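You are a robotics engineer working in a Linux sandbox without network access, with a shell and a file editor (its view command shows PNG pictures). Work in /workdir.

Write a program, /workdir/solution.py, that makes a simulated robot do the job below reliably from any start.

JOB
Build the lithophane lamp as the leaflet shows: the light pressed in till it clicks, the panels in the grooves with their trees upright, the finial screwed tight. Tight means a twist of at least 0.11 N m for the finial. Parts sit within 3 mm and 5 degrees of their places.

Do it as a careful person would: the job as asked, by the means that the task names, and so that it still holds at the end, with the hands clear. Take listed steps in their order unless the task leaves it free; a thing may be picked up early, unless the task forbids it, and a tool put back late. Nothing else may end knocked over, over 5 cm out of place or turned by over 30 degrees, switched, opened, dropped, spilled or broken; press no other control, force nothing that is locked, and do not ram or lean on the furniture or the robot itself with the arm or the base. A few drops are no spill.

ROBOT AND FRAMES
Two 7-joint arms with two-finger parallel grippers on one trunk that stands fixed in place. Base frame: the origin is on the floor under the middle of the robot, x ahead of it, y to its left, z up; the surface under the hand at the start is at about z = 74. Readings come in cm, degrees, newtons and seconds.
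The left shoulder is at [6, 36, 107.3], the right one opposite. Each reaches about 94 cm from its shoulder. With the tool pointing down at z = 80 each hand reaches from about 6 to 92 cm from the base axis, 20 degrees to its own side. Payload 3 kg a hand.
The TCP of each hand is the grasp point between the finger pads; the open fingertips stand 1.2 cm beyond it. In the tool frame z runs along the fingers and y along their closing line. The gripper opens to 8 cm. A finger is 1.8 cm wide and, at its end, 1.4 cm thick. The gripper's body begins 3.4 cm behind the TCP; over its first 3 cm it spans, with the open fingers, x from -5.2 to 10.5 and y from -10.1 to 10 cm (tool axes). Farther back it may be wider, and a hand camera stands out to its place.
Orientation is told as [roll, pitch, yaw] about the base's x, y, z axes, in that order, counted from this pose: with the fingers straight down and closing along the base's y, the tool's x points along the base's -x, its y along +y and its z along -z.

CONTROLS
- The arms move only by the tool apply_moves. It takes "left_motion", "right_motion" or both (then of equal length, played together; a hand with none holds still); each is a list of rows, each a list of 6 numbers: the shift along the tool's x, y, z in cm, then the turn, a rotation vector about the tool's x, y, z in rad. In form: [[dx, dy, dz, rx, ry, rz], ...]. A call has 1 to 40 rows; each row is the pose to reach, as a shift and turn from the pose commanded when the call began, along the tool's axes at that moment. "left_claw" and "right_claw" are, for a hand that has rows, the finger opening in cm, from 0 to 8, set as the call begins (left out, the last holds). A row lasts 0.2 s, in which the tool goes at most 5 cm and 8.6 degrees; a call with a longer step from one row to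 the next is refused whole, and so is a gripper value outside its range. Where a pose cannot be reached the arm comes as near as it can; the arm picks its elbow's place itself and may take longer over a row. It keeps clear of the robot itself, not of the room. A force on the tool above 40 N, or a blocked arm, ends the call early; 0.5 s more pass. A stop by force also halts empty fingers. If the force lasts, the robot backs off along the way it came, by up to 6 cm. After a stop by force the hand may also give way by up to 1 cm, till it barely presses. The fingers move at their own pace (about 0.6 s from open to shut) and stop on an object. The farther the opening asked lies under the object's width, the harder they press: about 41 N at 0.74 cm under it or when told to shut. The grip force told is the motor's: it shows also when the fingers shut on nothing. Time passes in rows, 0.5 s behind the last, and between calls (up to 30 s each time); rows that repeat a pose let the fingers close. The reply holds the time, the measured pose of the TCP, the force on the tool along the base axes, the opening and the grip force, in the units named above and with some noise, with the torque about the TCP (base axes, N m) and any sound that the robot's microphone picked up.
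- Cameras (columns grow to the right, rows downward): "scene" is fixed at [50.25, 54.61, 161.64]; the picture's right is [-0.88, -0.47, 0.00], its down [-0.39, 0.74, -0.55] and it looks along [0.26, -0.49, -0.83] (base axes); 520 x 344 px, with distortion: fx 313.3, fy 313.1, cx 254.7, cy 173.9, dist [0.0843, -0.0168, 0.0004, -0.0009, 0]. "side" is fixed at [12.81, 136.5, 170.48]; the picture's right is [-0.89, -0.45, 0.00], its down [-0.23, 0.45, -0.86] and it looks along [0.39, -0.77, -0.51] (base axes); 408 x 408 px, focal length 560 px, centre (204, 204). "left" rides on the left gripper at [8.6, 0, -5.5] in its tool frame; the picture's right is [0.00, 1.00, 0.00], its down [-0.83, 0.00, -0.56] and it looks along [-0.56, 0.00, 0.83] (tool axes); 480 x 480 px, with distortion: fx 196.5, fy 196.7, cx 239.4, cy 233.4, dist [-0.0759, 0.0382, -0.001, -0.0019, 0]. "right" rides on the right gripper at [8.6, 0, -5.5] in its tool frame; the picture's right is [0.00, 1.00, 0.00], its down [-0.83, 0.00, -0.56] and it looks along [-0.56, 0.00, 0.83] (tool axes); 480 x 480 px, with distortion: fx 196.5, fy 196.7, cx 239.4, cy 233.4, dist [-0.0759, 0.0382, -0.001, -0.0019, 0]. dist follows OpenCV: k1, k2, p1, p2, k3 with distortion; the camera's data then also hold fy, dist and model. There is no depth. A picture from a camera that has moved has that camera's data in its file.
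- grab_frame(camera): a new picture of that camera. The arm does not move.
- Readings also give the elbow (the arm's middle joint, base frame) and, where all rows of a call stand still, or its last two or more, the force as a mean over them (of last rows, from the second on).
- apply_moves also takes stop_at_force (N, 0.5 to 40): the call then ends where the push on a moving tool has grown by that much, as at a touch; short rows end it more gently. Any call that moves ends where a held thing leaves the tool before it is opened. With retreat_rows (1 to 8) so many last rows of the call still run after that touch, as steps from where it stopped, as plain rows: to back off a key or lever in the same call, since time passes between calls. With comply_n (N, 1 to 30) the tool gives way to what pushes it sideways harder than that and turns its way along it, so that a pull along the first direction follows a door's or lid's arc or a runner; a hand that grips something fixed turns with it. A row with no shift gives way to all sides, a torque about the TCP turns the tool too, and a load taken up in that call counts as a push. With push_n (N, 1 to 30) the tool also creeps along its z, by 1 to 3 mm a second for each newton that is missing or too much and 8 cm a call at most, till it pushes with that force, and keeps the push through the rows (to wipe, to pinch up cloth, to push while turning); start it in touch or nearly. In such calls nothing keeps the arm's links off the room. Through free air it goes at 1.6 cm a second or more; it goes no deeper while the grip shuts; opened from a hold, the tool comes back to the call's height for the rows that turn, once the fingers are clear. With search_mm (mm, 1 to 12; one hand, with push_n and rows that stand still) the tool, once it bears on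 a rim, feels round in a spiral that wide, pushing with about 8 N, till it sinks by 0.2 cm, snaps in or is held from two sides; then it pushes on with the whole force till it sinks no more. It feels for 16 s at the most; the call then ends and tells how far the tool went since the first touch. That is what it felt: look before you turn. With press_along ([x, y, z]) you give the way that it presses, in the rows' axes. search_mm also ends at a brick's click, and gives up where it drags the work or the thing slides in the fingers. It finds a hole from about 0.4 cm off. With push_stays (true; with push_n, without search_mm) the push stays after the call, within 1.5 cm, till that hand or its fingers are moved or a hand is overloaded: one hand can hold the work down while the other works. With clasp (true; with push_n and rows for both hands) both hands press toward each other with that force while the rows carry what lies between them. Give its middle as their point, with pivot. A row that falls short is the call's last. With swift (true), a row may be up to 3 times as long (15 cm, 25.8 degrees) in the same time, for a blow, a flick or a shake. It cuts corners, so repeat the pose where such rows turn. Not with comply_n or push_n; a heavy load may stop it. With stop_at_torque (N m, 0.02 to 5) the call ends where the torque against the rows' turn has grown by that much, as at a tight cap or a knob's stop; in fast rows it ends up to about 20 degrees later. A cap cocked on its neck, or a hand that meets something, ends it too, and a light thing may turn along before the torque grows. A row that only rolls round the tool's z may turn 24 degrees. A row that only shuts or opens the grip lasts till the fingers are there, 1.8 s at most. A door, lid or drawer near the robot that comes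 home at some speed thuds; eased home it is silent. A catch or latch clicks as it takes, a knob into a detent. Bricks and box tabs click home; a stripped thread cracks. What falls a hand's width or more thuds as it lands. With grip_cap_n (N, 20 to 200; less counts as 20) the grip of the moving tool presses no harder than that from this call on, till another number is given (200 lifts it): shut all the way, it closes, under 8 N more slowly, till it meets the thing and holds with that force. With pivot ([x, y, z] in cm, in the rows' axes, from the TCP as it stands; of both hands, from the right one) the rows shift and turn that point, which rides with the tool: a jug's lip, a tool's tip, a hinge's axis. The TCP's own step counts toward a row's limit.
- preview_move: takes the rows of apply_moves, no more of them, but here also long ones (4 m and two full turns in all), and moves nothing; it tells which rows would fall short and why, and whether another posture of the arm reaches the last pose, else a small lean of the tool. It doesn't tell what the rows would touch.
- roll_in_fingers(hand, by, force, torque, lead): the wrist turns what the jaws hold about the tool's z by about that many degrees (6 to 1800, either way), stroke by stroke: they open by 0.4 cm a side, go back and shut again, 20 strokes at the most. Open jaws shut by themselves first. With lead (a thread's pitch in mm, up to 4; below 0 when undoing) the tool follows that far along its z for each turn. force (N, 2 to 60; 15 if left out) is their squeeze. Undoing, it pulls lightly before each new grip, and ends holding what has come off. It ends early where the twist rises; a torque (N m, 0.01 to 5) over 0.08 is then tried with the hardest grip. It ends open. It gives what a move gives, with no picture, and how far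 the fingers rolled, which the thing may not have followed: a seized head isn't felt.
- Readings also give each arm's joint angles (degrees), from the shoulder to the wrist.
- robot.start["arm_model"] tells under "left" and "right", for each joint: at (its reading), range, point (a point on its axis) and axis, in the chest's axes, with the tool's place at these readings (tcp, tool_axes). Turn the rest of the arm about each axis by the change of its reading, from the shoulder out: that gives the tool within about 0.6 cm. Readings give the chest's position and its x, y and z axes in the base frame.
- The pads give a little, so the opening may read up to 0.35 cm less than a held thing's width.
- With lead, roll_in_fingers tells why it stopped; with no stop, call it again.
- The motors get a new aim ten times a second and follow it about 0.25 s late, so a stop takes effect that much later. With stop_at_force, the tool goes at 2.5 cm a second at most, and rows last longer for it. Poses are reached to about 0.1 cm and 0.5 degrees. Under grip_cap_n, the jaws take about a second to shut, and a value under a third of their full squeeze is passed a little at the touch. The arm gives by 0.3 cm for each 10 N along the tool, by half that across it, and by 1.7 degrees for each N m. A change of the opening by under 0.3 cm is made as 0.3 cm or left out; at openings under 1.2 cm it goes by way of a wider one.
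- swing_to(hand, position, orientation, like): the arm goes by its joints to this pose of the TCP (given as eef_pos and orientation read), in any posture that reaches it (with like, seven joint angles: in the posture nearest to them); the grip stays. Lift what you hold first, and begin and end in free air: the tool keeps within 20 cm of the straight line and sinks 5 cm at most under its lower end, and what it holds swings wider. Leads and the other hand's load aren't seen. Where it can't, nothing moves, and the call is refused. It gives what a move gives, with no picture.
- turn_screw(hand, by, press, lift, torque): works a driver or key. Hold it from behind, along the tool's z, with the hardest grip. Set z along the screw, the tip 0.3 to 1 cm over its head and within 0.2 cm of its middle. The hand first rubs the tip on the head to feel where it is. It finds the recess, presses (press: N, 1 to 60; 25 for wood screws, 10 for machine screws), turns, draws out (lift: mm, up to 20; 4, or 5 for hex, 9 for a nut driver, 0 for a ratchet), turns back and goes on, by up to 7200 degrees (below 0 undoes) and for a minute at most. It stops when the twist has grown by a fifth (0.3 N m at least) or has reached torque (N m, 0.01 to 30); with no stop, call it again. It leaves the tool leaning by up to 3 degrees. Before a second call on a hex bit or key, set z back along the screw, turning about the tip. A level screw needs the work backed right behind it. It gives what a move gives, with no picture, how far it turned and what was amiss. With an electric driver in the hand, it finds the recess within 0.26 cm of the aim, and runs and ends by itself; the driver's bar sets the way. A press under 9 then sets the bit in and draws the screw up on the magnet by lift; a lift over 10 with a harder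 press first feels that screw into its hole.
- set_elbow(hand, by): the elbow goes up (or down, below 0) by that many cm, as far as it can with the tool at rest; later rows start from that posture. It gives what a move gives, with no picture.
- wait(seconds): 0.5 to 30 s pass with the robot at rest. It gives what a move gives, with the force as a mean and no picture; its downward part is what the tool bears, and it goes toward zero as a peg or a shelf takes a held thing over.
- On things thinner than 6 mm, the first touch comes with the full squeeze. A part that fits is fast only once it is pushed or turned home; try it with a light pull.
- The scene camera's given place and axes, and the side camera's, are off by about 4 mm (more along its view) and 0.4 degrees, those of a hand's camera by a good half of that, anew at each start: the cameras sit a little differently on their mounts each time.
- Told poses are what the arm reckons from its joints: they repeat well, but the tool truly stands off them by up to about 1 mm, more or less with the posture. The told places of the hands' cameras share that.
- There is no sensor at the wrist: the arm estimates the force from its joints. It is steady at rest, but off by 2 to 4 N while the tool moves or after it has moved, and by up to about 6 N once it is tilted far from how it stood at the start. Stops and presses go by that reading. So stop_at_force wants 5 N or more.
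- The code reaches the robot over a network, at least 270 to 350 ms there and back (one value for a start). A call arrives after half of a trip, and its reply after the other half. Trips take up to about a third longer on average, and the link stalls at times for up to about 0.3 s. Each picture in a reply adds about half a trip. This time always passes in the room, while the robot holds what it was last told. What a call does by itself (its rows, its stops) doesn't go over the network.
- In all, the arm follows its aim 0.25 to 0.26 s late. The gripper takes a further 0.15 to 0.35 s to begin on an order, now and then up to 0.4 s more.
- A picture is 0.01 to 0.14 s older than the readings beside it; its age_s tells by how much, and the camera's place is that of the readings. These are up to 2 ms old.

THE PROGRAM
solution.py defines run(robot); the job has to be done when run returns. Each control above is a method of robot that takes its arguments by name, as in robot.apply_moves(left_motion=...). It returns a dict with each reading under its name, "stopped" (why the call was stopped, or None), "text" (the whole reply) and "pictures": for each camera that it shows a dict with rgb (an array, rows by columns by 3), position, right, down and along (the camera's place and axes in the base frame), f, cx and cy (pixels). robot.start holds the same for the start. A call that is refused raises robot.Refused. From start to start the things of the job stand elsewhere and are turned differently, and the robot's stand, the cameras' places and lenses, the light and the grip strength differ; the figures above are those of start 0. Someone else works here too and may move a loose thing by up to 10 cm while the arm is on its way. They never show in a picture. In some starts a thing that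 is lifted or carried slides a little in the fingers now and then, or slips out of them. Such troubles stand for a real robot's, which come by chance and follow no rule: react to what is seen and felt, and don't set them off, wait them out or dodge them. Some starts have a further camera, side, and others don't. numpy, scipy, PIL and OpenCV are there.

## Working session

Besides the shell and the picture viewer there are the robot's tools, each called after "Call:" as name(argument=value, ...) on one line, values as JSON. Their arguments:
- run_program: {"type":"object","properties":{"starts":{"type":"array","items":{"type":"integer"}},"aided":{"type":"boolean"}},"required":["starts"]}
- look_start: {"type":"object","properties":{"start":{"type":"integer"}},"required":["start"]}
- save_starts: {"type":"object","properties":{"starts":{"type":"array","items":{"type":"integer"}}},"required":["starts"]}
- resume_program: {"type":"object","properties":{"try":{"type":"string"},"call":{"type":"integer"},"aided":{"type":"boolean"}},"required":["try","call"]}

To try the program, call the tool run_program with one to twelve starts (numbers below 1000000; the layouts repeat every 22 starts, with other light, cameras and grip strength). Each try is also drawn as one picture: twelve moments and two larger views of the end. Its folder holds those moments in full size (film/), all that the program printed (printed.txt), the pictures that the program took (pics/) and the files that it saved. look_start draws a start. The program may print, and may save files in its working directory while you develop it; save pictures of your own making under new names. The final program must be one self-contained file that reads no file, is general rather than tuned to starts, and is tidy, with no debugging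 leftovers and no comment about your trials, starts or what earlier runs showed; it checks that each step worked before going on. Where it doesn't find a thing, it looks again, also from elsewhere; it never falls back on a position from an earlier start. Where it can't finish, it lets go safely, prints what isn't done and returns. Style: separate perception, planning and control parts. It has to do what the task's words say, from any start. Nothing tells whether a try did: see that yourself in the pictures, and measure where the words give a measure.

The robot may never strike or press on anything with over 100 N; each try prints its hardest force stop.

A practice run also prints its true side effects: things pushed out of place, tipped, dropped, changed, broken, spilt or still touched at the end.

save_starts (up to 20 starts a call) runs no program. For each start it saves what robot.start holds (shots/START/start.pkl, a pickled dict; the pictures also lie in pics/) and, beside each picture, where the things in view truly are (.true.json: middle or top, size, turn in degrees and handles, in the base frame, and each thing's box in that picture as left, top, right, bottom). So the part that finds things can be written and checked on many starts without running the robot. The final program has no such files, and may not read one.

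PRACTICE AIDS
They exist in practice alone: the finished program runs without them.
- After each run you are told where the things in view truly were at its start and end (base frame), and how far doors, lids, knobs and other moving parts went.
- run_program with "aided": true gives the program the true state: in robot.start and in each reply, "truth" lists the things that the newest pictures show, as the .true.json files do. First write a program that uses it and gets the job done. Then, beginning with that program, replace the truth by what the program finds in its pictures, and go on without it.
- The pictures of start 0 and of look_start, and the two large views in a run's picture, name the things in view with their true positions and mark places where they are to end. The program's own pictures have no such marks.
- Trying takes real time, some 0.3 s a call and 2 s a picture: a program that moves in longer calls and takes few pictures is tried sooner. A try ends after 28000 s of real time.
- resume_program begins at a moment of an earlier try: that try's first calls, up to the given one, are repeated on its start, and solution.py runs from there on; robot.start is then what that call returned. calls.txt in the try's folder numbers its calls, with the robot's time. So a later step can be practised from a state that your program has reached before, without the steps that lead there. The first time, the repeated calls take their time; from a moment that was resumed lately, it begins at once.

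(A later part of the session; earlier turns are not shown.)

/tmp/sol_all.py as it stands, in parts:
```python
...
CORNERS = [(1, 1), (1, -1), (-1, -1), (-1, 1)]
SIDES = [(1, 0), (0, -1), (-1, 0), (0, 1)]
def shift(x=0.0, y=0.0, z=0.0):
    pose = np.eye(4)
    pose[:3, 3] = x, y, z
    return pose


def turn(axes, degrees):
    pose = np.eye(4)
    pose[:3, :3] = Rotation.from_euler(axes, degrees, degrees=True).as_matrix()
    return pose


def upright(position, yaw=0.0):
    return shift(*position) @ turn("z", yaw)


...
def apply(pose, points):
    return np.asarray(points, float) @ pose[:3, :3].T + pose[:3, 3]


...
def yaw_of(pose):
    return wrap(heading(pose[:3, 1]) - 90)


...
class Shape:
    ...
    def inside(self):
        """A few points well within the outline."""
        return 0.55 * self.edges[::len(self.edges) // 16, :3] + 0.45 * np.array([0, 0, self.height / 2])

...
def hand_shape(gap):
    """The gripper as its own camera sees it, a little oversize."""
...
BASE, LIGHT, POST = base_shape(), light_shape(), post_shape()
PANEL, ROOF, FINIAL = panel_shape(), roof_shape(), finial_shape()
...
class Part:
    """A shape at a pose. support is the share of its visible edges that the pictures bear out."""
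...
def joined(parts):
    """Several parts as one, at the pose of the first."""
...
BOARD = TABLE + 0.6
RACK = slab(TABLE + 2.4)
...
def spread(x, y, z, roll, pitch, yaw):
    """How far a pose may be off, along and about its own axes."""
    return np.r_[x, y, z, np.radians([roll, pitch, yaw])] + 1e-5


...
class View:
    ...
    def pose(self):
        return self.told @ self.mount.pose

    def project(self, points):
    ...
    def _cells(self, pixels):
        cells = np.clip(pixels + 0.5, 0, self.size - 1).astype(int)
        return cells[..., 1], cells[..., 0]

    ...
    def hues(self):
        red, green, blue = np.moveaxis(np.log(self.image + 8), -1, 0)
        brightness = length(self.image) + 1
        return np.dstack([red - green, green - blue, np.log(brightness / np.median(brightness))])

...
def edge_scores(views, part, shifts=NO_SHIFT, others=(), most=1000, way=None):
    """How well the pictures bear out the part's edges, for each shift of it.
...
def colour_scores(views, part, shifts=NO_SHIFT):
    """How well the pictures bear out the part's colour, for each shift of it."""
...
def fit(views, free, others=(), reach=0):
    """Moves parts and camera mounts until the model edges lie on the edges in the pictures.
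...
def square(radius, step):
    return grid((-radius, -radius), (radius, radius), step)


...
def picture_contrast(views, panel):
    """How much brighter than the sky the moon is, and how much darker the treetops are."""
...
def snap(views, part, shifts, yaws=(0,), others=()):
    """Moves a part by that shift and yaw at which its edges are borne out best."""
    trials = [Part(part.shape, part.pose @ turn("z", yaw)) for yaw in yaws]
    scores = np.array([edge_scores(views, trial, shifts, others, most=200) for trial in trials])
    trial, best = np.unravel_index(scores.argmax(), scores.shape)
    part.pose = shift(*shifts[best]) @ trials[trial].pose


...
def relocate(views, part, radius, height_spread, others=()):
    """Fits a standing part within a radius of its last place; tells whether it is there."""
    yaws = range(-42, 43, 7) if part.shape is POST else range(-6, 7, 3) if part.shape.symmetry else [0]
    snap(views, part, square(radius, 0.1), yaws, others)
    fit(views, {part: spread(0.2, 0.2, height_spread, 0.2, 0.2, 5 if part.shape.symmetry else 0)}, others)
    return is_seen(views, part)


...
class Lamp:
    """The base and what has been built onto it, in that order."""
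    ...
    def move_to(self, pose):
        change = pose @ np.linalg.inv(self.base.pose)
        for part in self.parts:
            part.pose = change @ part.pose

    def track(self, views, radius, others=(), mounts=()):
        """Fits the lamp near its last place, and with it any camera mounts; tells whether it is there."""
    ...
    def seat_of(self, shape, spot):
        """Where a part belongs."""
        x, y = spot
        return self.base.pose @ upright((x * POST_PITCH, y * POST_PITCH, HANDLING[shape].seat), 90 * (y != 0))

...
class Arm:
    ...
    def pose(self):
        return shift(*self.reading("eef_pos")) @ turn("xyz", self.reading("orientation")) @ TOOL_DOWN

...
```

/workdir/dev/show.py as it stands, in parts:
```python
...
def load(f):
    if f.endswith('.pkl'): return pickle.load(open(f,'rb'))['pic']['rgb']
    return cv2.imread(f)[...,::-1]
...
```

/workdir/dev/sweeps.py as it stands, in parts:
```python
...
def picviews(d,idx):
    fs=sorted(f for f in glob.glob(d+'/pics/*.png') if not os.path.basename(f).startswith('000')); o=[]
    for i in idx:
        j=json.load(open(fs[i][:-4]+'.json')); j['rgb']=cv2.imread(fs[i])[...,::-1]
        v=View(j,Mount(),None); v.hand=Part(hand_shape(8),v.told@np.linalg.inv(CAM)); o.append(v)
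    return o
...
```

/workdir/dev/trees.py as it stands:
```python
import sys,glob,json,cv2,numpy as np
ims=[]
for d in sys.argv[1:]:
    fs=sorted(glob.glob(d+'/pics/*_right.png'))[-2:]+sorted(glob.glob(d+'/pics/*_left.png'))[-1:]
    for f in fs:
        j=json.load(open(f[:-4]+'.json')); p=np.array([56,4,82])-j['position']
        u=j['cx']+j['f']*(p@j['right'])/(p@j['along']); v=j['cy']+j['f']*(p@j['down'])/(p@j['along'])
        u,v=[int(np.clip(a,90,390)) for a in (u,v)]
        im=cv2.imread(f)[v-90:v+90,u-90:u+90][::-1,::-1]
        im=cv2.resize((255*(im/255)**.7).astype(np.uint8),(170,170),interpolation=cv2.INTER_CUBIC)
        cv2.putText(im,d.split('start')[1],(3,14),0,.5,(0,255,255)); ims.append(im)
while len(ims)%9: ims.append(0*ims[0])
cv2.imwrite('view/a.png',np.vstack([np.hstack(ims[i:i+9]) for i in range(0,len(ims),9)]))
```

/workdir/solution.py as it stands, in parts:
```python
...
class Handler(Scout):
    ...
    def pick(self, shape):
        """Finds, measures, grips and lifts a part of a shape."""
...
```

Call:
run_program(starts=[4403,15007,26011,37013,48019,59021,70025,81031,92033,103049])

```text
start 4403: the program ran to its end; ended at 915 s after 331 calls; force stops 0; side effects: none; picture: runs/041_start4403/film.png
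truly, at the start (base frame, cm): lamp base middle [79.1, 9.1, 75.2], turned -92.0 degrees; grooved post middle [76.0, -17.3, 79.6], turned -86.0 degrees; picture panel middle [72.9, -7.0, 78.6], turned -86.0 degrees; grooved post middle [84.4, -16.7, 79.6], turned -86.0 degrees; picture panel middle [77.2, -6.7, 78.6], turned -86.0 degrees; grooved post middle [76.6, -25.3, 79.6], turned -86.0 degrees; picture panel middle [81.6, -6.4, 78.6], turned -86.0 degrees; grooved post middle [84.9, -24.7, 79.6], turned -86.0 degrees; picture panel middle [86.0, -6.1, 78.6], turned -86.0 degrees; lamp roof middle [81.7, 41.4, 76.9], turned -100.0 degrees; puck light middle [83.6, 25.8, 75.6], turned -100.0 degrees; finial middle [74.7, 27.3, 76.1], turned -100.0 degrees; lamp panel board middle [80.0, -15.0, 75.2], turned -86.0 degrees; lamp roof board middle [80.7, 35.4, 74.3], turned -100.0 degrees; orange t-shirt middle [81.1, -47.2, 77.6], its own corners (two of the hem, then the upper outer ends) [[81.5, -55.1, 74.5], [80.7, -47.9, 74.5], [90.9, -42.3, 74.5], [73.4, -52.7, 74.5]], the middle of its top edge [83.3, -38.8, 74.9], 21% lying open; laundry bin middle [82.0, -47.5, 78.2], turned 0.0 degrees
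truly, at the end (base frame, cm): lamp base middle [55.9, 4.0, 75.2], turned -88.0 degrees; grooved post middle [59.8, 8.1, 80.2], turned 1.0 degrees; picture panel middle [55.8, 8.0, 80.4], turned 1.0 degrees; grooved post middle [60.0, 0.1, 80.2], turned -89.0 degrees; picture panel middle [59.9, 4.1, 80.4], turned -89.0 degrees; grooved post middle [51.8, 7.9, 80.2], turned 1.0 degrees; picture panel middle [51.9, 3.9, 80.4], turned -89.0 degrees; grooved post middle [52.0, -0.1, 80.2], turned 0.0 degrees; picture panel middle [55.9, 0.0, 80.4], turned 1.0 degrees; lamp roof middle [55.9, 4.0, 86.8], turned -89.0 degrees; puck light middle [55.9, 4.0, 76.2], turned -128.0 degrees; finial middle [55.9, 4.0, 89.9], turned -123.0 degrees; lamp roof board middle [80.7, 35.4, 74.3], turned -100.0 degrees; orange t-shirt middle [81.1, -47.2, 77.6], its own corners (two of the hem, then the upper outer ends) [[81.5, -55.1, 74.5], [80.7, -47.9, 74.5], [90.9, -42.3, 74.5], [73.4, -52.7, 74.5]], the middle of its top edge [83.3, -38.8, 74.9], 21% lying open; lamp panel board middle [80.0, -15.0, 75.2], turned -86.0 degrees; laundry bin middle [82.0, -47.5, 78.2], turned 0.0 degrees
The lamp is built.

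start 15007: the program ran to its end; ended at 901 s after 328 calls; force stops 0; side effects: none; picture: runs/041_start15007/film.png
truly, at the start (base frame, cm): lamp base middle [79.1, 9.2, 75.2], turned -92.0 degrees; grooved post middle [76.0, -17.3, 79.6], turned -86.0 degrees; picture panel middle [72.9, -7.0, 78.6], turned -86.0 degrees; grooved post middle [84.4, -16.7, 79.6], turned -86.0 degrees; picture panel middle [77.3, -6.7, 78.6], turned -86.0 degrees; grooved post middle [76.6, -25.3, 79.6], turned -86.0 degrees; picture panel middle [81.6, -6.4, 78.6], turned -86.0 degrees; grooved post middle [85.0, -24.7, 79.6], turned -86.0 degrees; picture panel middle [86.0, -6.0, 78.6], turned -86.0 degrees; lamp roof middle [81.6, 41.4, 76.9], turned -100.0 degrees; puck light middle [83.6, 25.9, 75.6], turned -100.0 degrees; finial middle [74.7, 27.4, 76.1], turned -100.0 degrees; lamp roof board middle [80.6, 35.5, 74.3], turned -100.0 degrees
truly, at the end (base frame, cm): lamp base middle [56.1, 4.2, 75.2], turned -101.0 degrees; grooved post middle [60.8, 7.3, 80.2], turned -12.0 degrees; picture panel middle [56.9, 8.1, 80.4], turned -12.0 degrees; grooved post middle [59.2, -0.5, 80.2], turned -102.0 degrees; picture panel middle [60.0, 3.3, 80.4], turned -102.0 degrees; grooved post middle [52.9, 8.9, 80.2], turned -12.0 degrees; picture panel middle [52.2, 4.9, 80.4], turned -101.0 degrees; grooved post middle [51.4, 1.0, 80.2], turned -12.0 degrees; picture panel middle [55.3, 0.2, 80.4], turned -11.0 degrees; lamp roof middle [56.1, 4.1, 86.8], turned -102.0 degrees; puck light middle [56.1, 4.2, 76.2], turned -141.0 degrees; finial middle [56.1, 4.1, 89.9], turned -141.0 degrees; lamp roof board middle [80.6, 35.5, 74.3], turned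 -100.0 degrees; orange t-shirt middle [81.1, -47.2, 77.6], its own corners (two of the hem, then the upper outer ends) [[81.6, -55.1, 74.5], [80.7, -47.9, 74.5], [90.9, -42.2, 74.5], [73.4, -52.6, 74.5]], the middle of its top edge [83.4, -38.8, 74.9], 21% lying open; lamp panel board middle [80.0, -15.0, 75.2], turned -86.0 degrees; laundry bin middle [82.0, -47.5, 78.2], turned 0.0 degrees
The lamp is built.

start 26011: the program ran to its end; ended at 939 s after 335 calls; force stops 0; side effects: none; picture: runs/041_start26011/film.png
truly, at the start (base frame, cm): lamp base middle [78.6, 8.9, 75.2], turned -87.0 degrees; grooved post middle [73.9, -16.8, 79.6], turned -96.0 degrees; picture panel middle [72.6, -6.1, 78.6], turned -96.0 degrees; grooved post middle [82.2, -17.8, 79.6], turned -96.0 degrees; picture panel middle [77.0, -6.6, 78.6], turned -96.0 degrees; grooved post middle [73.0, -24.8, 79.6], turned -96.0 degrees; picture panel middle [81.4, -7.1, 78.6], turned -96.0 degrees; grooved post middle [81.3, -25.7, 79.6], turned -96.0 degrees; picture panel middle [85.8, -7.6, 78.6], turned -96.0 degrees; lamp roof middle [80.7, 42.2, 76.9], turned -83.0 degrees; puck light middle [87.1, 27.9, 75.6], turned -83.0 degrees; finial middle [78.2, 26.8, 76.1], turned -83.0 degrees; lamp panel board middle [78.3, -15.3, 75.2], turned -96.0 degrees; orange t-shirt middle [81.1, -47.2, 77.6], its own corners (two of the hem, then the upper outer ends) [[81.6, -55.1, 74.5], [80.7, -47.9, 74.5], [90.9, -42.2, 74.5], [73.4, -52.6, 74.5]], the middle of its top edge [83.4, -38.8, 74.9], 21% lying open; laundry bin middle [82.0, -47.5, 78.2], turned 0.0 degrees; lamp roof board middle [81.5, 36.3, 74.3], turned -83.0 degrees
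truly, at the end (base frame, cm): lamp base middle [56.2, 3.9, 75.2], turned -97.0 degrees; grooved post middle [52.7, 8.3, 80.2], turned -8.0 degrees; picture panel middle [56.7, 7.8, 80.4], turned -8.0 degrees; grooved post middle [51.7, 0.4, 80.2], turned -8.0 degrees; picture panel middle [60.1, 3.3, 80.4], turned -98.0 degrees; grooved post middle [60.7, 7.3, 80.2], turned -98.0 degrees; picture panel middle [52.2, 4.4, 80.4], turned -98.0 degrees; grooved post middle [59.6, -0.6, 80.2], turned 172.0 degrees; picture panel middle [55.6, -0.1, 80.4], turned -8.0 degrees; lamp roof middle [56.2, 3.8, 86.8], turned -98.0 degrees; puck light middle [56.2, 3.9, 76.2], turned -105.0 degrees; finial middle [56.2, 3.8, 89.9], turned -121.0 degrees; lamp roof board middle [81.5, 36.3, 74.3], turned -83.0 degrees; orange t-shirt middle [81.1, -47.2, 77.6], its own corners (two of the hem, then the upper outer ends) [[81.6, -55.1, 74.5], [80.7, -47.9, 74.5], [90.9, -42.2, 74.5], [73.4, -52.6, 74.5]], the middle of its top edge [83.4, -38.8, 74.9], 21% lying open; lamp panel board middle [78.2, -15.3, 75.2], turned -96.0 degrees; laundry bin middle [82.0, -47.5, 78.2], turned 0.0 degrees
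The lamp is built.

start 37013: the program ran to its end; ended at 924 s after 330 calls; force stops 0; side effects: none; picture: runs/041_start37013/film.png
truly, at the start (base frame, cm): lamp base middle [81.7, 10.5, 75.2], turned -59.0 degrees; grooved post middle [76.0, -17.9, 79.6], turned -93.0 degrees; picture panel middle [74.1, -7.3, 78.6], turned -93.0 degrees; grooved post middle [84.4, -18.3, 79.6], turned -93.0 degrees; picture panel middle [78.5, -7.5, 78.6], turned -93.0 degrees; grooved post middle [75.7, -25.9, 79.6], turned -93.0 degrees; picture panel middle [82.9, -7.7, 78.6], turned -93.0 degrees; grooved post middle [84.1, -26.2, 79.6], turned -93.0 degrees; picture panel middle [87.3, -7.9, 78.6], turned -93.0 degrees; lamp roof middle [79.9, 42.5, 76.9], turned -92.0 degrees; puck light middle [84.0, 27.4, 75.6], turned -92.0 degrees; finial middle [75.0, 27.6, 76.1], turned -92.0 degrees; lamp roof board middle [79.8, 36.5, 74.3], turned -92.0 degrees; lamp panel board middle [80.3, -16.1, 75.2], turned -93.0 degrees; orange t-shirt middle [81.1, -47.2, 77.6], its own corners (two of the hem, then the upper outer ends) [[81.5, -55.1, 74.5], [80.7, -47.9, 74.5], [90.9, -42.3, 74.5], [73.4, -52.7, 74.5]], the middle of its top edge [83.3, -38.8, 74.9], 21% lying open; laundry bin middle [82.0, -47.5, 78.2], turned 0.0 degrees
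truly, at the end (base frame, cm): lamp base middle [55.9, 4.2, 75.2], turned -92.0 degrees; grooved post middle [52.0, 8.4, 80.2], turned -2.0 degrees; picture panel middle [56.1, 8.2, 80.4], turned -2.0 degrees; grooved post middle [51.8, 0.3, 80.2], turned -3.0 degrees; picture panel middle [59.9, 4.1, 80.4], turned -93.0 degrees; grooved post middle [60.1, 8.1, 80.2], turned -2.0 degrees; picture panel middle [51.9, 4.3, 80.4], turned -92.0 degrees; grooved post middle [59.8, 0.1, 80.2], turned -93.0 degrees; picture panel middle [55.7, 0.2, 80.4], turned -2.0 degrees; lamp roof middle [55.9, 4.2, 86.9], turned -93.0 degrees; puck light middle [55.9, 4.2, 76.2], turned -139.0 degrees; finial middle [55.9, 4.2, 89.9], turned -122.0 degrees; lamp roof board middle [79.8, 36.5, 74.3], turned -92.0 degrees; orange t-shirt middle [81.1, -47.2, 77.6], its own corners (two of the hem, then the upper outer ends) [[81.5, -55.1, 74.5], [80.7, -47.9, 74.5], [90.9, -42.3, 74.5], [73.4, -52.7, 74.5]], the middle of its top edge [83.3, -38.8, 74.9], 21% lying open; lamp panel board middle [80.3, -16.1, 75.2], turned -93.0 degrees; laundry bin middle [82.0, -47.5, 78.2], turned 0.0 degrees
The lamp is built.

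start 48019: the program ran to its end; ended at 990 s after 362 calls; force stops 0; side effects: none; picture: runs/041_start48019/film.png
truly, at the start (base frame, cm): lamp base middle [81.6, 12.1, 75.2], turned -91.0 degrees; grooved post middle [75.0, -17.7, 79.6], turned -96.0 degrees; picture panel middle [73.7, -7.0, 78.6], turned -96.0 degrees; grooved post middle [83.4, -18.5, 79.6], turned -96.0 degrees; picture panel middle [78.1, -7.4, 78.6], turned -96.0 degrees; grooved post middle [74.2, -25.6, 79.6], turned -96.0 degrees; picture panel middle [82.5, -7.9, 78.6], turned -96.0 degrees; grooved post middle [82.6, -26.5, 79.6], turned -96.0 degrees; picture panel middle [86.8, -8.3, 78.6], turned -96.0 degrees; lamp roof middle [78.1, 42.6, 76.9], turned -83.0 degrees; puck light middle [84.3, 28.3, 75.6], turned -83.0 degrees; finial middle [75.4, 27.2, 76.1], turned -83.0 degrees; lamp panel board middle [79.4, -16.1, 75.2], turned -96.0 degrees; lamp roof board middle [78.8, 36.7, 74.3], turned -83.0 degrees; orange t-shirt middle [81.1, -47.2, 77.6], its own corners (two of the hem, then the upper outer ends) [[81.5, -55.1, 74.5], [80.7, -47.9, 74.5], [90.9, -42.3, 74.5], [73.4, -52.7, 74.5]], the middle of its top edge [83.3, -38.8, 74.9], 21% lying open
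truly, at the end (base frame, cm): lamp base middle [56.0, 4.1, 75.2], turned -96.0 degrees; grooved post middle [52.4, 8.5, 80.2], turned -7.0 degrees; picture panel middle [56.4, 8.0, 80.4], turned -6.0 degrees; grooved post middle [51.6, 0.5, 80.2], turned -7.0 degrees; picture panel middle [60.0, 3.6, 80.4], turned -96.0 degrees; grooved post middle [60.4, 7.6, 80.2], turned -97.0 degrees; picture panel middle [52.0, 4.5, 80.4], turned -96.0 degrees; grooved post middle [59.6, -0.3, 80.2], turned 173.0 degrees; picture panel middle [55.5, 0.1, 80.4], turned -6.0 degrees; lamp roof middle [56.0, 4.0, 86.8], turned -97.0 degrees; puck light middle [56.0, 4.1, 76.2], turned -101.0 degrees; finial middle [56.0, 4.0, 89.9], turned -120.0 degrees; lamp roof board middle [78.8, 36.7, 74.3], turned -83.0 degrees; orange t-shirt middle [81.1, -47.2, 77.6], its own corners (two of the hem, then the upper outer ends) [[81.5, -55.1, 74.5], [80.7, -47.9, 74.5], [90.9, -42.3, 74.5], [73.4, -52.7, 74.5]], the middle of its top edge [83.3, -38.8, 74.9], 21% lying open; lamp panel board middle [79.4, -16.1, 75.2], turned -96.0 degrees; laundry bin middle [82.0, -47.5, 78.2], turned 0.0 degrees
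put the panels in: the panel is not where it was
put the roof on: the part slipped out of the fingers
The lamp is built.

start 59021: the program ran to its end; ended at 952 s after 342 calls; force stops 0; side effects: none; picture: runs/041_start59021/film.png
truly, at the start (base frame, cm): lamp base middle [81.2, 9.1, 75.2], turned -112.0 degrees; grooved post middle [75.0, -18.9, 79.6], turned -90.0 degrees; picture panel middle [72.5, -8.4, 78.6], turned -90.0 degrees; grooved post middle [83.4, -18.8, 79.6], turned -90.0 degrees; picture panel middle [76.9, -8.3, 78.6], turned -90.0 degrees; grooved post middle [75.0, -26.9, 79.6], turned -90.0 degrees; picture panel middle [81.3, -8.3, 78.6], turned -90.0 degrees; grooved post middle [83.4, -26.8, 79.6], turned -90.0 degrees; picture panel middle [85.7, -8.3, 78.6], turned -90.0 degrees; lamp roof middle [81.4, 42.1, 76.9], turned -88.0 degrees; puck light middle [86.3, 27.2, 75.6], turned -88.0 degrees; finial middle [77.3, 27.0, 76.1], turned -88.0 degrees; lamp roof board middle [81.6, 36.1, 74.3], turned -88.0 degrees; lamp panel board middle [79.2, -16.8, 75.2], turned -90.0 degrees; orange t-shirt middle [81.1, -47.2, 77.6], its own corners (two of the hem, then the upper outer ends) [[81.6, -55.1, 74.5], [80.7, -47.9, 74.5], [90.9, -42.2, 74.5], [73.4, -52.6, 74.5]], the middle of its top edge [83.4, -38.8, 74.9], 21% lying open
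truly, at the end (base frame, cm): lamp base middle [55.9, 4.0, 75.2], turned -92.0 degrees; grooved post middle [60.1, 7.8, 80.2], turned -3.0 degrees; grooved post middle [59.7, -0.2, 80.2], turned -94.0 degrees; picture panel middle [59.9, 3.8, 80.4], turned -93.0 degrees; grooved post middle [52.1, 8.2, 80.2], turned -3.0 degrees; picture panel middle [51.9, 4.2, 80.4], turned -93.0 degrees; grooved post middle [51.7, 0.2, 80.2], turned -3.0 degrees; picture panel middle [55.7, 0.0, 80.4], turned -3.0 degrees; lamp roof middle [55.9, 4.0, 86.8], turned -93.0 degrees; puck light middle [55.9, 4.0, 76.2], turned -76.0 degrees; finial middle [55.9, 4.0, 89.9], turned -122.0 degrees; lamp roof board middle [81.6, 36.1, 74.3], turned -88.0 degrees; orange t-shirt middle [81.1, -47.2, 77.6], its own corners (two of the hem, then the upper outer ends) [[81.6, -55.1, 74.5], [80.7, -47.9, 74.5], [90.9, -42.2, 74.5], [73.4, -52.6, 74.5]], the middle of its top edge [83.4, -38.8, 74.9], 21% lying open; lamp panel board middle [79.2, -16.8, 75.2], turned -90.0 degrees; laundry bin middle [82.0, -47.5, 78.2], turned 0.0 degrees
put the roof on: the roof is not where it was
The lamp is built.

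start 70025: the program ran to its end; ended at 919 s after 332 calls; force stops 0; side effects: none; picture: runs/041_start70025/film.png
truly, at the start (base frame, cm): lamp base middle [81.0, 9.5, 75.2], turned -89.0 degrees; grooved post middle [73.9, -17.2, 79.6], turned -96.0 degrees; picture panel middle [72.6, -6.5, 78.6], turned -96.0 degrees; grooved post middle [82.3, -18.0, 79.6], turned -96.0 degrees; picture panel middle [77.0, -6.9, 78.6], turned -96.0 degrees; grooved post middle [73.2, -25.1, 79.6], turned -96.0 degrees; picture panel middle [81.4, -7.3, 78.6], turned -96.0 degrees; grooved post middle [81.5, -25.9, 79.6], turned -96.0 degrees; picture panel middle [85.7, -7.8, 78.6], turned -96.0 degrees; lamp roof middle [76.8, 41.9, 76.9], turned -80.0 degrees; puck light middle [83.8, 27.9, 75.6], turned -80.0 degrees; finial middle [74.9, 26.3, 76.1], turned -80.0 degrees; lamp panel board middle [78.3, -15.6, 75.2], turned -96.0 degrees; orange t-shirt middle [81.1, -47.2, 77.6], its own corners (two of the hem, then the upper outer ends) [[81.6, -55.1, 74.5], [80.7, -47.9, 74.5], [90.9, -42.2, 74.5], [73.4, -52.6, 74.5]], the middle of its top edge [83.4, -38.8, 74.9], 21% lying open; laundry bin middle [82.0, -47.5, 78.2], turned 0.0 degrees; lamp roof board middle [77.8, 36.0, 74.3], turned -80.0 degrees
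truly, at the end (base frame, cm): lamp base middle [56.0, 4.1, 75.2], turned -97.0 degrees; grooved post middle [52.6, 8.5, 80.2], turned -8.0 degrees; picture panel middle [56.6, 8.0, 80.4], turned -8.0 degrees; grooved post middle [51.6, 0.6, 80.2], turned -8.0 degrees; picture panel middle [60.0, 3.5, 80.4], turned -98.0 degrees; grooved post middle [60.5, 7.5, 80.2], turned -98.0 degrees; picture panel middle [52.1, 4.6, 80.4], turned -98.0 degrees; grooved post middle [59.5, -0.4, 80.2], turned 172.0 degrees; picture panel middle [55.5, 0.1, 80.4], turned -8.0 degrees; lamp roof middle [56.0, 4.0, 86.8], turned -98.0 degrees; puck light middle [56.0, 4.1, 76.2], turned -102.0 degrees; finial middle [56.0, 4.0, 89.9], turned -118.0 degrees; lamp roof board middle [77.8, 36.0, 74.3], turned -80.0 degrees; lamp panel board middle [78.3, -15.6, 75.2], turned -95.0 degrees; orange t-shirt middle [81.1, -47.2, 77.6], its own corners (two of the hem, then the upper outer ends) [[81.6, -55.1, 74.5], [80.7, -47.9, 74.5], [90.9, -42.2, 74.5], [73.4, -52.6, 74.5]], the middle of its top edge [83.4, -38.8, 74.9], 21% lying open; laundry bin middle [82.0, -47.5, 78.2], turned 0.0 degrees
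The lamp is built.

start 81031: the program ran to its end; ended at 914 s after 327 calls; force stops 0; side effects: none; picture: runs/041_start81031/film.png
truly, at the start (base frame, cm): lamp base middle [78.0, 7.0, 75.2], turned -93.0 degrees; grooved post middle [76.5, -19.5, 79.6], turned -83.0 degrees; picture panel middle [72.8, -9.4, 78.6], turned -83.0 degrees; grooved post middle [84.9, -18.5, 79.6], turned -83.0 degrees; picture panel middle [77.2, -8.9, 78.6], turned -83.0 degrees; grooved post middle [77.5, -27.5, 79.6], turned -83.0 degrees; picture panel middle [81.5, -8.3, 78.6], turned -83.0 degrees; grooved post middle [85.9, -26.4, 79.6], turned -83.0 degrees; picture panel middle [85.9, -7.7, 78.6], turned -83.0 degrees; lamp roof middle [75.8, 41.6, 76.9], turned -76.0 degrees; puck light middle [83.7, 28.1, 75.6], turned -76.0 degrees; finial middle [75.0, 26.0, 76.1], turned -76.0 degrees; lamp panel board middle [80.4, -17.0, 75.2], turned -83.0 degrees; orange t-shirt middle [81.1, -47.2, 77.6], its own corners (two of the hem, then the upper outer ends) [[81.6, -55.1, 74.5], [80.7, -47.9, 74.5], [90.9, -42.2, 74.5], [73.4, -52.6, 74.5]], the middle of its top edge [83.4, -38.8, 74.9], 21% lying open; lamp roof board middle [77.2, 35.8, 74.3], turned -76.0 degrees; laundry bin middle [82.0, -47.5, 78.2], turned 0.0 degrees
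truly, at the end (base frame, cm): lamp base middle [56.1, 4.2, 75.2], turned -100.0 degrees; grooved post middle [60.8, 7.4, 80.2], turned -11.0 degrees; picture panel middle [56.9, 8.1, 80.4], turned -11.0 degrees; grooved post middle [59.3, -0.5, 80.2], turned -101.0 degrees; picture panel middle [60.1, 3.4, 80.4], turned -101.0 degrees; grooved post middle [52.9, 8.8, 80.2], turned -11.0 degrees; picture panel middle [52.2, 4.9, 80.4], turned -101.0 degrees; grooved post middle [51.5, 0.9, 80.2], turned -11.0 degrees; picture panel middle [55.4, 0.2, 80.4], turned -11.0 degrees; lamp roof middle [56.1, 4.2, 86.9], turned -101.0 degrees; puck light middle [56.1, 4.2, 76.2], turned -102.0 degrees; finial middle [56.1, 4.2, 89.9], turned -118.0 degrees; lamp roof board middle [77.2, 35.8, 74.3], turned -76.0 degrees; orange t-shirt middle [81.1, -47.2, 77.6], its own corners (two of the hem, then the upper outer ends) [[81.6, -55.1, 74.5], [80.7, -47.9, 74.5], [90.9, -42.2, 74.5], [73.4, -52.6, 74.5]], the middle of its top edge [83.4, -38.8, 74.9], 21% lying open; lamp panel board middle [80.4, -17.0, 75.2], turned -83.0 degrees; laundry bin middle [82.0, -47.5, 78.2], turned 0.0 degrees
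The lamp is built.

start 92033: the program ran to its end; ended at 925 s after 331 calls; force stops 0; side effects: none; picture: runs/041_start92033/film.png
truly, at the start (base frame, cm): lamp base middle [78.6, 8.9, 75.2], turned -87.0 degrees; grooved post middle [73.9, -16.8, 79.6], turned -96.0 degrees; picture panel middle [72.6, -6.1, 78.6], turned -96.0 degrees; grooved post middle [82.2, -17.8, 79.6], turned -96.0 degrees; picture panel middle [77.0, -6.6, 78.6], turned -96.0 degrees; grooved post middle [73.0, -24.8, 79.6], turned -96.0 degrees; picture panel middle [81.4, -7.1, 78.6], turned -96.0 degrees; grooved post middle [81.3, -25.7, 79.6], turned -96.0 degrees; picture panel middle [85.8, -7.6, 78.6], turned -96.0 degrees; lamp roof middle [80.7, 42.2, 76.9], turned -83.0 degrees; puck light middle [87.1, 27.9, 75.6], turned -83.0 degrees; finial middle [78.2, 26.8, 76.1], turned -83.0 degrees; lamp panel board middle [78.3, -15.3, 75.2], turned -96.0 degrees; lamp roof board middle [81.5, 36.3, 74.3], turned -83.0 degrees; orange t-shirt middle [81.1, -47.2, 77.6], its own corners (two of the hem, then the upper outer ends) [[81.6, -55.1, 74.5], [80.7, -47.9, 74.5], [90.9, -42.2, 74.5], [73.4, -52.6, 74.5]], the middle of its top edge [83.4, -38.8, 74.9], 21% lying open; laundry bin middle [82.0, -47.5, 78.2], turned 0.0 degrees
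truly, at the end (base frame, cm): lamp base middle [56.2, 4.1, 75.2], turned -142.0 degrees; grooved post middle [56.9, 9.8, 80.2], turned -53.0 degrees; picture panel middle [59.3, 6.6, 80.4], turned -53.0 degrees; grooved post middle [50.5, 4.8, 80.2], turned -53.0 degrees; picture panel middle [58.6, 0.9, 80.4], turned -143.0 degrees; grooved post middle [61.8, 3.4, 80.2], turned -53.0 degrees; picture panel middle [53.7, 7.3, 80.4], turned -143.0 degrees; grooved post middle [55.5, -1.5, 80.2], turned -143.0 degrees; picture panel middle [53.0, 1.7, 80.4], turned -52.0 degrees; lamp roof middle [56.2, 4.1, 86.8], turned -143.0 degrees; puck light middle [56.2, 4.1, 76.2], turned -161.0 degrees; finial middle [56.2, 4.1, 89.9], turned -166.0 degrees; lamp roof board middle [81.5, 36.3, 74.3], turned -83.0 degrees; orange t-shirt middle [81.1, -47.2, 77.6], its own corners (two of the hem, then the upper outer ends) [[81.6, -55.1, 74.5], [80.7, -47.9, 74.5], [90.9, -42.2, 74.5], [73.4, -52.6, 74.5]], the middle of its top edge [83.4, -38.8, 74.9], 21% lying open; lamp panel board middle [78.2, -15.3, 75.2], turned -96.0 degrees; laundry bin middle [82.0, -47.5, 78.2], turned 0.0 degrees
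The lamp is built.

start 103049: the program ran to its end; ended at 946 s after 343 calls; force stops 0; side effects: none; picture: runs/041_start103049/film.png
truly, at the start (base frame, cm): lamp base middle [79.8, 11.4, 75.2], turned -72.0 degrees; grooved post middle [75.0, -16.4, 79.6], turned -94.0 degrees; picture panel middle [73.3, -5.8, 78.6], turned -94.0 degrees; grooved post middle [83.4, -16.9, 79.6], turned -94.0 degrees; picture panel middle [77.7, -6.1, 78.6], turned -94.0 degrees; grooved post middle [74.5, -24.4, 79.6], turned -94.0 degrees; picture panel middle [82.1, -6.3, 78.6], turned -94.0 degrees; grooved post middle [82.9, -24.9, 79.6], turned -94.0 degrees; picture panel middle [86.5, -6.6, 78.6], turned -94.0 degrees; lamp roof middle [78.4, 42.9, 76.9], turned -84.0 degrees; puck light middle [84.4, 28.4, 75.6], turned -84.0 degrees; finial middle [75.5, 27.5, 76.1], turned -84.0 degrees; lamp roof board middle [79.0, 36.9, 74.3], turned -84.0 degrees; lamp panel board middle [79.4, -14.7, 75.2], turned -94.0 degrees
truly, at the end (base frame, cm): lamp base middle [56.3, 4.2, 75.2], turned -98.0 degrees; grooved post middle [52.9, 8.7, 80.2], turned -9.0 degrees; picture panel middle [56.9, 8.1, 80.4], turned -8.0 degrees; grooved post middle [51.8, 0.8, 80.2], turned -9.0 degrees; picture panel middle [60.3, 3.6, 80.4], turned -99.0 degrees; grooved post middle [60.9, 7.6, 80.2], turned -9.0 degrees; picture panel middle [52.4, 4.8, 80.4], turned -99.0 degrees; grooved post middle [59.7, -0.4, 80.2], turned -99.0 degrees; picture panel middle [55.7, 0.2, 80.4], turned -9.0 degrees; lamp roof middle [56.3, 4.2, 86.8], turned -99.0 degrees; puck light middle [56.3, 4.2, 76.2], turned -122.0 degrees; finial middle [56.3, 4.2,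 89.9], turned -125.0 degrees; lamp roof board middle [79.0, 36.9, 74.3], turned -84.0 degrees; orange t-shirt middle [81.1, -47.2, 77.6], its own corners (two of the hem, then the upper outer ends) [[81.6, -55.1, 74.5], [80.7, -47.9, 74.5], [90.9, -42.2, 74.5], [73.4, -52.6, 74.5]], the middle of its top edge [83.4, -38.8, 74.9], 21% lying open; lamp panel board middle [79.4, -14.7, 75.2], turned -94.0 degrees; laundry bin middle [82.0, -47.5, 78.2], turned 0.0 degrees
start the finial on its stud: the lamp is not where it was
The lamp is built.
```

```bash
cd /workdir && cmp solution.py runs/041_start4403/solution.py && echo same-file && python - <<'E'
import glob,pickle,re
o=[]
for d in sorted(glob.glob('runs/025_*')+glob.glob('runs/031_*')):
    tw=re.findall(r'## twist (\S+)',open(d+'/spy.txt').read())
    if not tw: continue
    T=[x['truth'] for n,k,x in pickle.load(open(d+'/log.pkl','rb')) if n=='grab_frame'][-1]
    y={t['name']:t['yaw'] for t in T}; o.append(((y['lamp roof']-y['finial'])%90,max(map(float,tw))))
print('finial past roof (deg), measured twist',sorted(o))
E
python dev/trees.py runs/041_* && python - <<'E'
import glob,cv2,json,os,numpy as np
os.chdir('/workdir')
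def rows(d,pick):
    fs=sorted((f for f in glob.glob(d+'/pics/*.png') if not os.path.basename(f).startswith('000')),key=lambda f:int(os.path.basename(f).split('_')[0]))
    P=[json.load(open(f[:-4]+'.json'))['position'] for f in fs]; o=[]
    for i in pick(fs,P)[:9]:
        im=cv2.resize(np.ascontiguousarray(cv2.imread(fs[i])[40:360,80:400][::-1,::-1]),(170,170),interpolation=cv2.INTER_AREA)
        cv2.putText(im,d.split('start')[1]+' #%d'%i,(3,14),0,.45,(0,255,255)); o.append(im)
    while len(o)<9: o.append(0*o[0])
    return np.hstack(o)
lastr=lambda fs:max(i for i,f in enumerate(fs) if 'right' in f)
def resweep(fs,P):
    i=[i for i,p in enumerate(P) if i>30 and p[2]>101.5][0]; return list(range(i-2,i+7))
R=[rows('runs/041_start48019',resweep),rows('runs/041_start48019',lambda fs,P:list(range(lastr(fs)+1,len(fs)))),
   rows('runs/041_start59021',lambda fs,P:[3]+list(range(lastr(fs)+1,len(fs)))),rows('runs/041_start103049',lambda fs,P:list(range(lastr(fs)+7,len(fs))))]
cv2.imwrite('view/b.png',np.vstack(R))
E
```

```text
same-fileTraceback (most recent call last):
  File "<stdin>", line 7, in <module>
KeyError: 'yaw'
```

View /workdir/view/a.png

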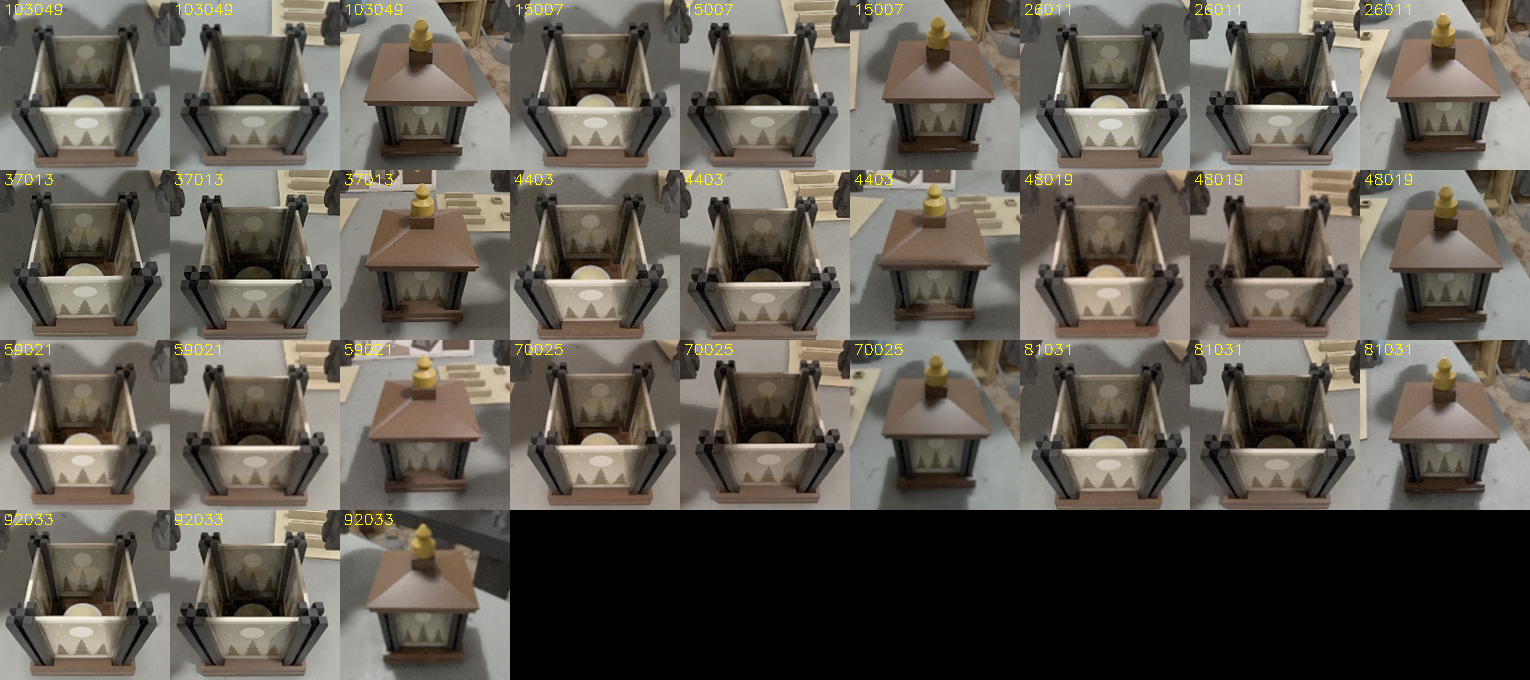

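View /workdir/view/b.png

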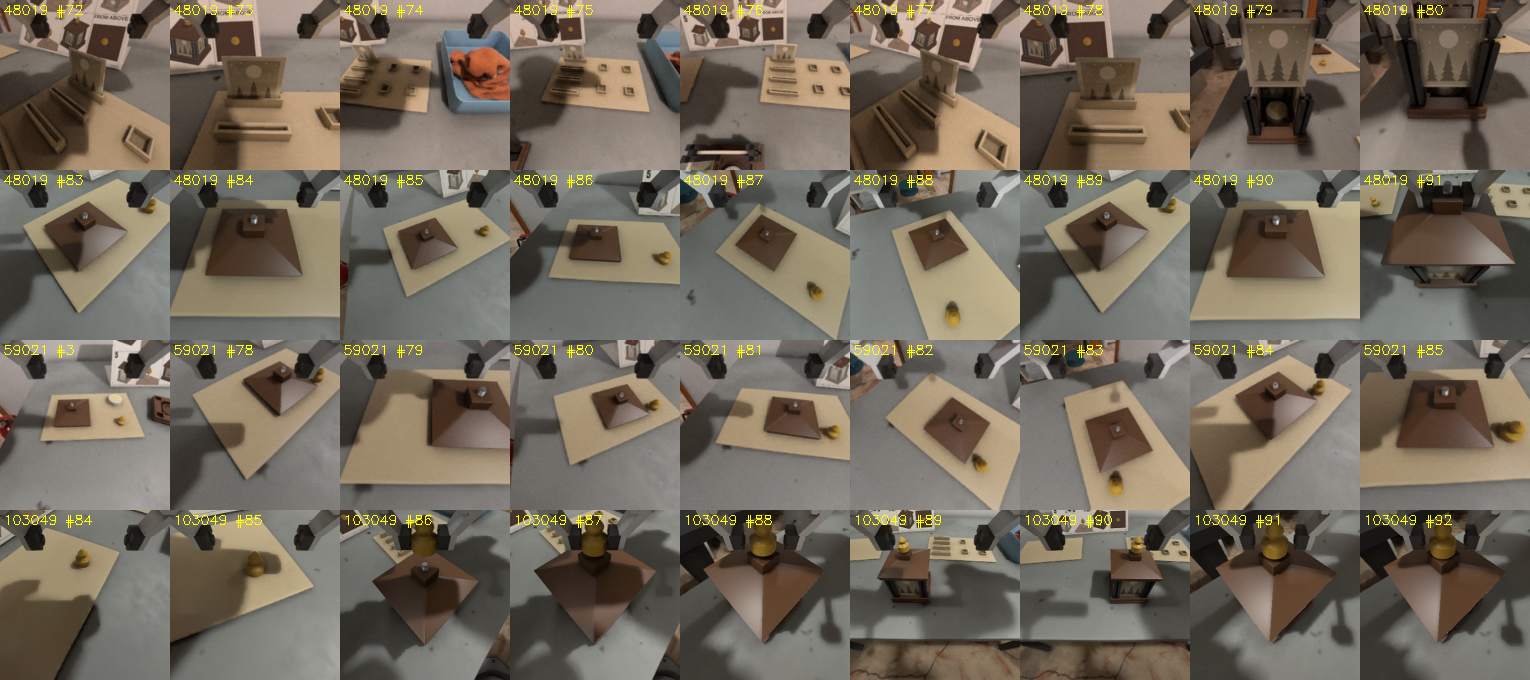

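```bash
cd /workdir && cat > /tmp/t5.py <<'E'
import sys,time; sys.argv=sys.argv[:1]
exec(open('/workdir/dev/sweeps.py').read())
o=[]
for d in sorted(glob.glob('runs/025_*')+glob.glob('runs/031_*')):
    tw=re.findall(r'## twist (\S+)',open(d+'/spy.txt').read())
    if not tw: continue
    T=[x['truth'] for n,k,x in pickle.load(open(d+'/log.pkl','rb')) if n=='grab_frame'][-1]
    y={t['name']:t.get('yaw') for t in T}; o.append(((y['lamp roof']-y['finial'])%90,max(map(float,tw))))
print('finial past roof (deg), measured twist',sorted(o))
for idx in ((72,73),(77,78)):
    V=picviews('runs/041_start48019',idx); p=Part(PANEL,upright((86.8,-8.3,BOARD),-6))
    relocate(V,p,1.5,.3,[RACK]); print(idx,round(p.support,2),colour_scores(V,p),round(float(picture_contrast(V,p)),3),edge_scores(V[-1:],p),
      V[-1].hues[V[-1]._cells(V[-1].project(apply(p.pose,PANEL.inside())))].mean(0))
L=Lamp(); L.parts=[Part(BASE,upright((56.2,4.1,74),-90))]
for sh,sp in ((POST,CORNERS),(PANEL,SIDES),(ROOF,[(0,0)]),(FINIAL,[(0,0)])): L.parts+=[Part(sh,L.seat_of(sh,s)) for s in sp]
for i in (86,87,88,91,92,93,94,95):
    v=picviews('runs/041_start103049',[i])[0]; v.hand=Part(hand_shape(3.3),v.hand.pose); w=joined(L.parts)
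    snap([v],w,square(.6,.1),range(-10,11,2)); fit([v],{w:spread(.5,.5,.3,.3,.3,3)}); a=w.support; y0=yaw_of(w.pose)
    K=Lamp(); K.parts=[Part(p.shape,p.pose) for p in L.parts]; K.move_to(w.pose); r=[]
    for dx,dyaw in ((0,0),(.15,2),(-.15,2)):
        K.move_to(w.pose@shift(dx,abs(dx))@turn('z',dyaw)); r.append(K.track([v],2.4))
    print(i,round(a,2),round(y0,1),r)
E
python /tmp/t5.py
```

```text
finial past roof (deg), measured twist [(20.0, 0.18), (24.0, 0.17), (24.0, 0.2), (29.0, 0.15), (29.0, 0.17), (30.0, 0.16), (30.0, 0.17), (30.0, 0.17), (30.0, 0.21), (36.0, 0.3)]
(72, 73) 0.28 [0.243] 0.311 [0.216] [ 0.224  0.345 -0.596]
(77, 78) 0.24 [0.267] 0.336 [0.154] [ 0.219  0.327 -0.5  ]
86 0.35 -89.6 [True, True, True]
87 0.3 -90.2 [True, True, True]
88 0.26 -91.0 [True, True, True]
91 0.22 -90.8 [True, False, True]
92 0.22 -90.8 [True, True, True]
93 0.25 -91.3 [True, True, True]
94 0.21 -94.1 [True, False, False]
95 0.31 -95.8 [True, True, True]
```

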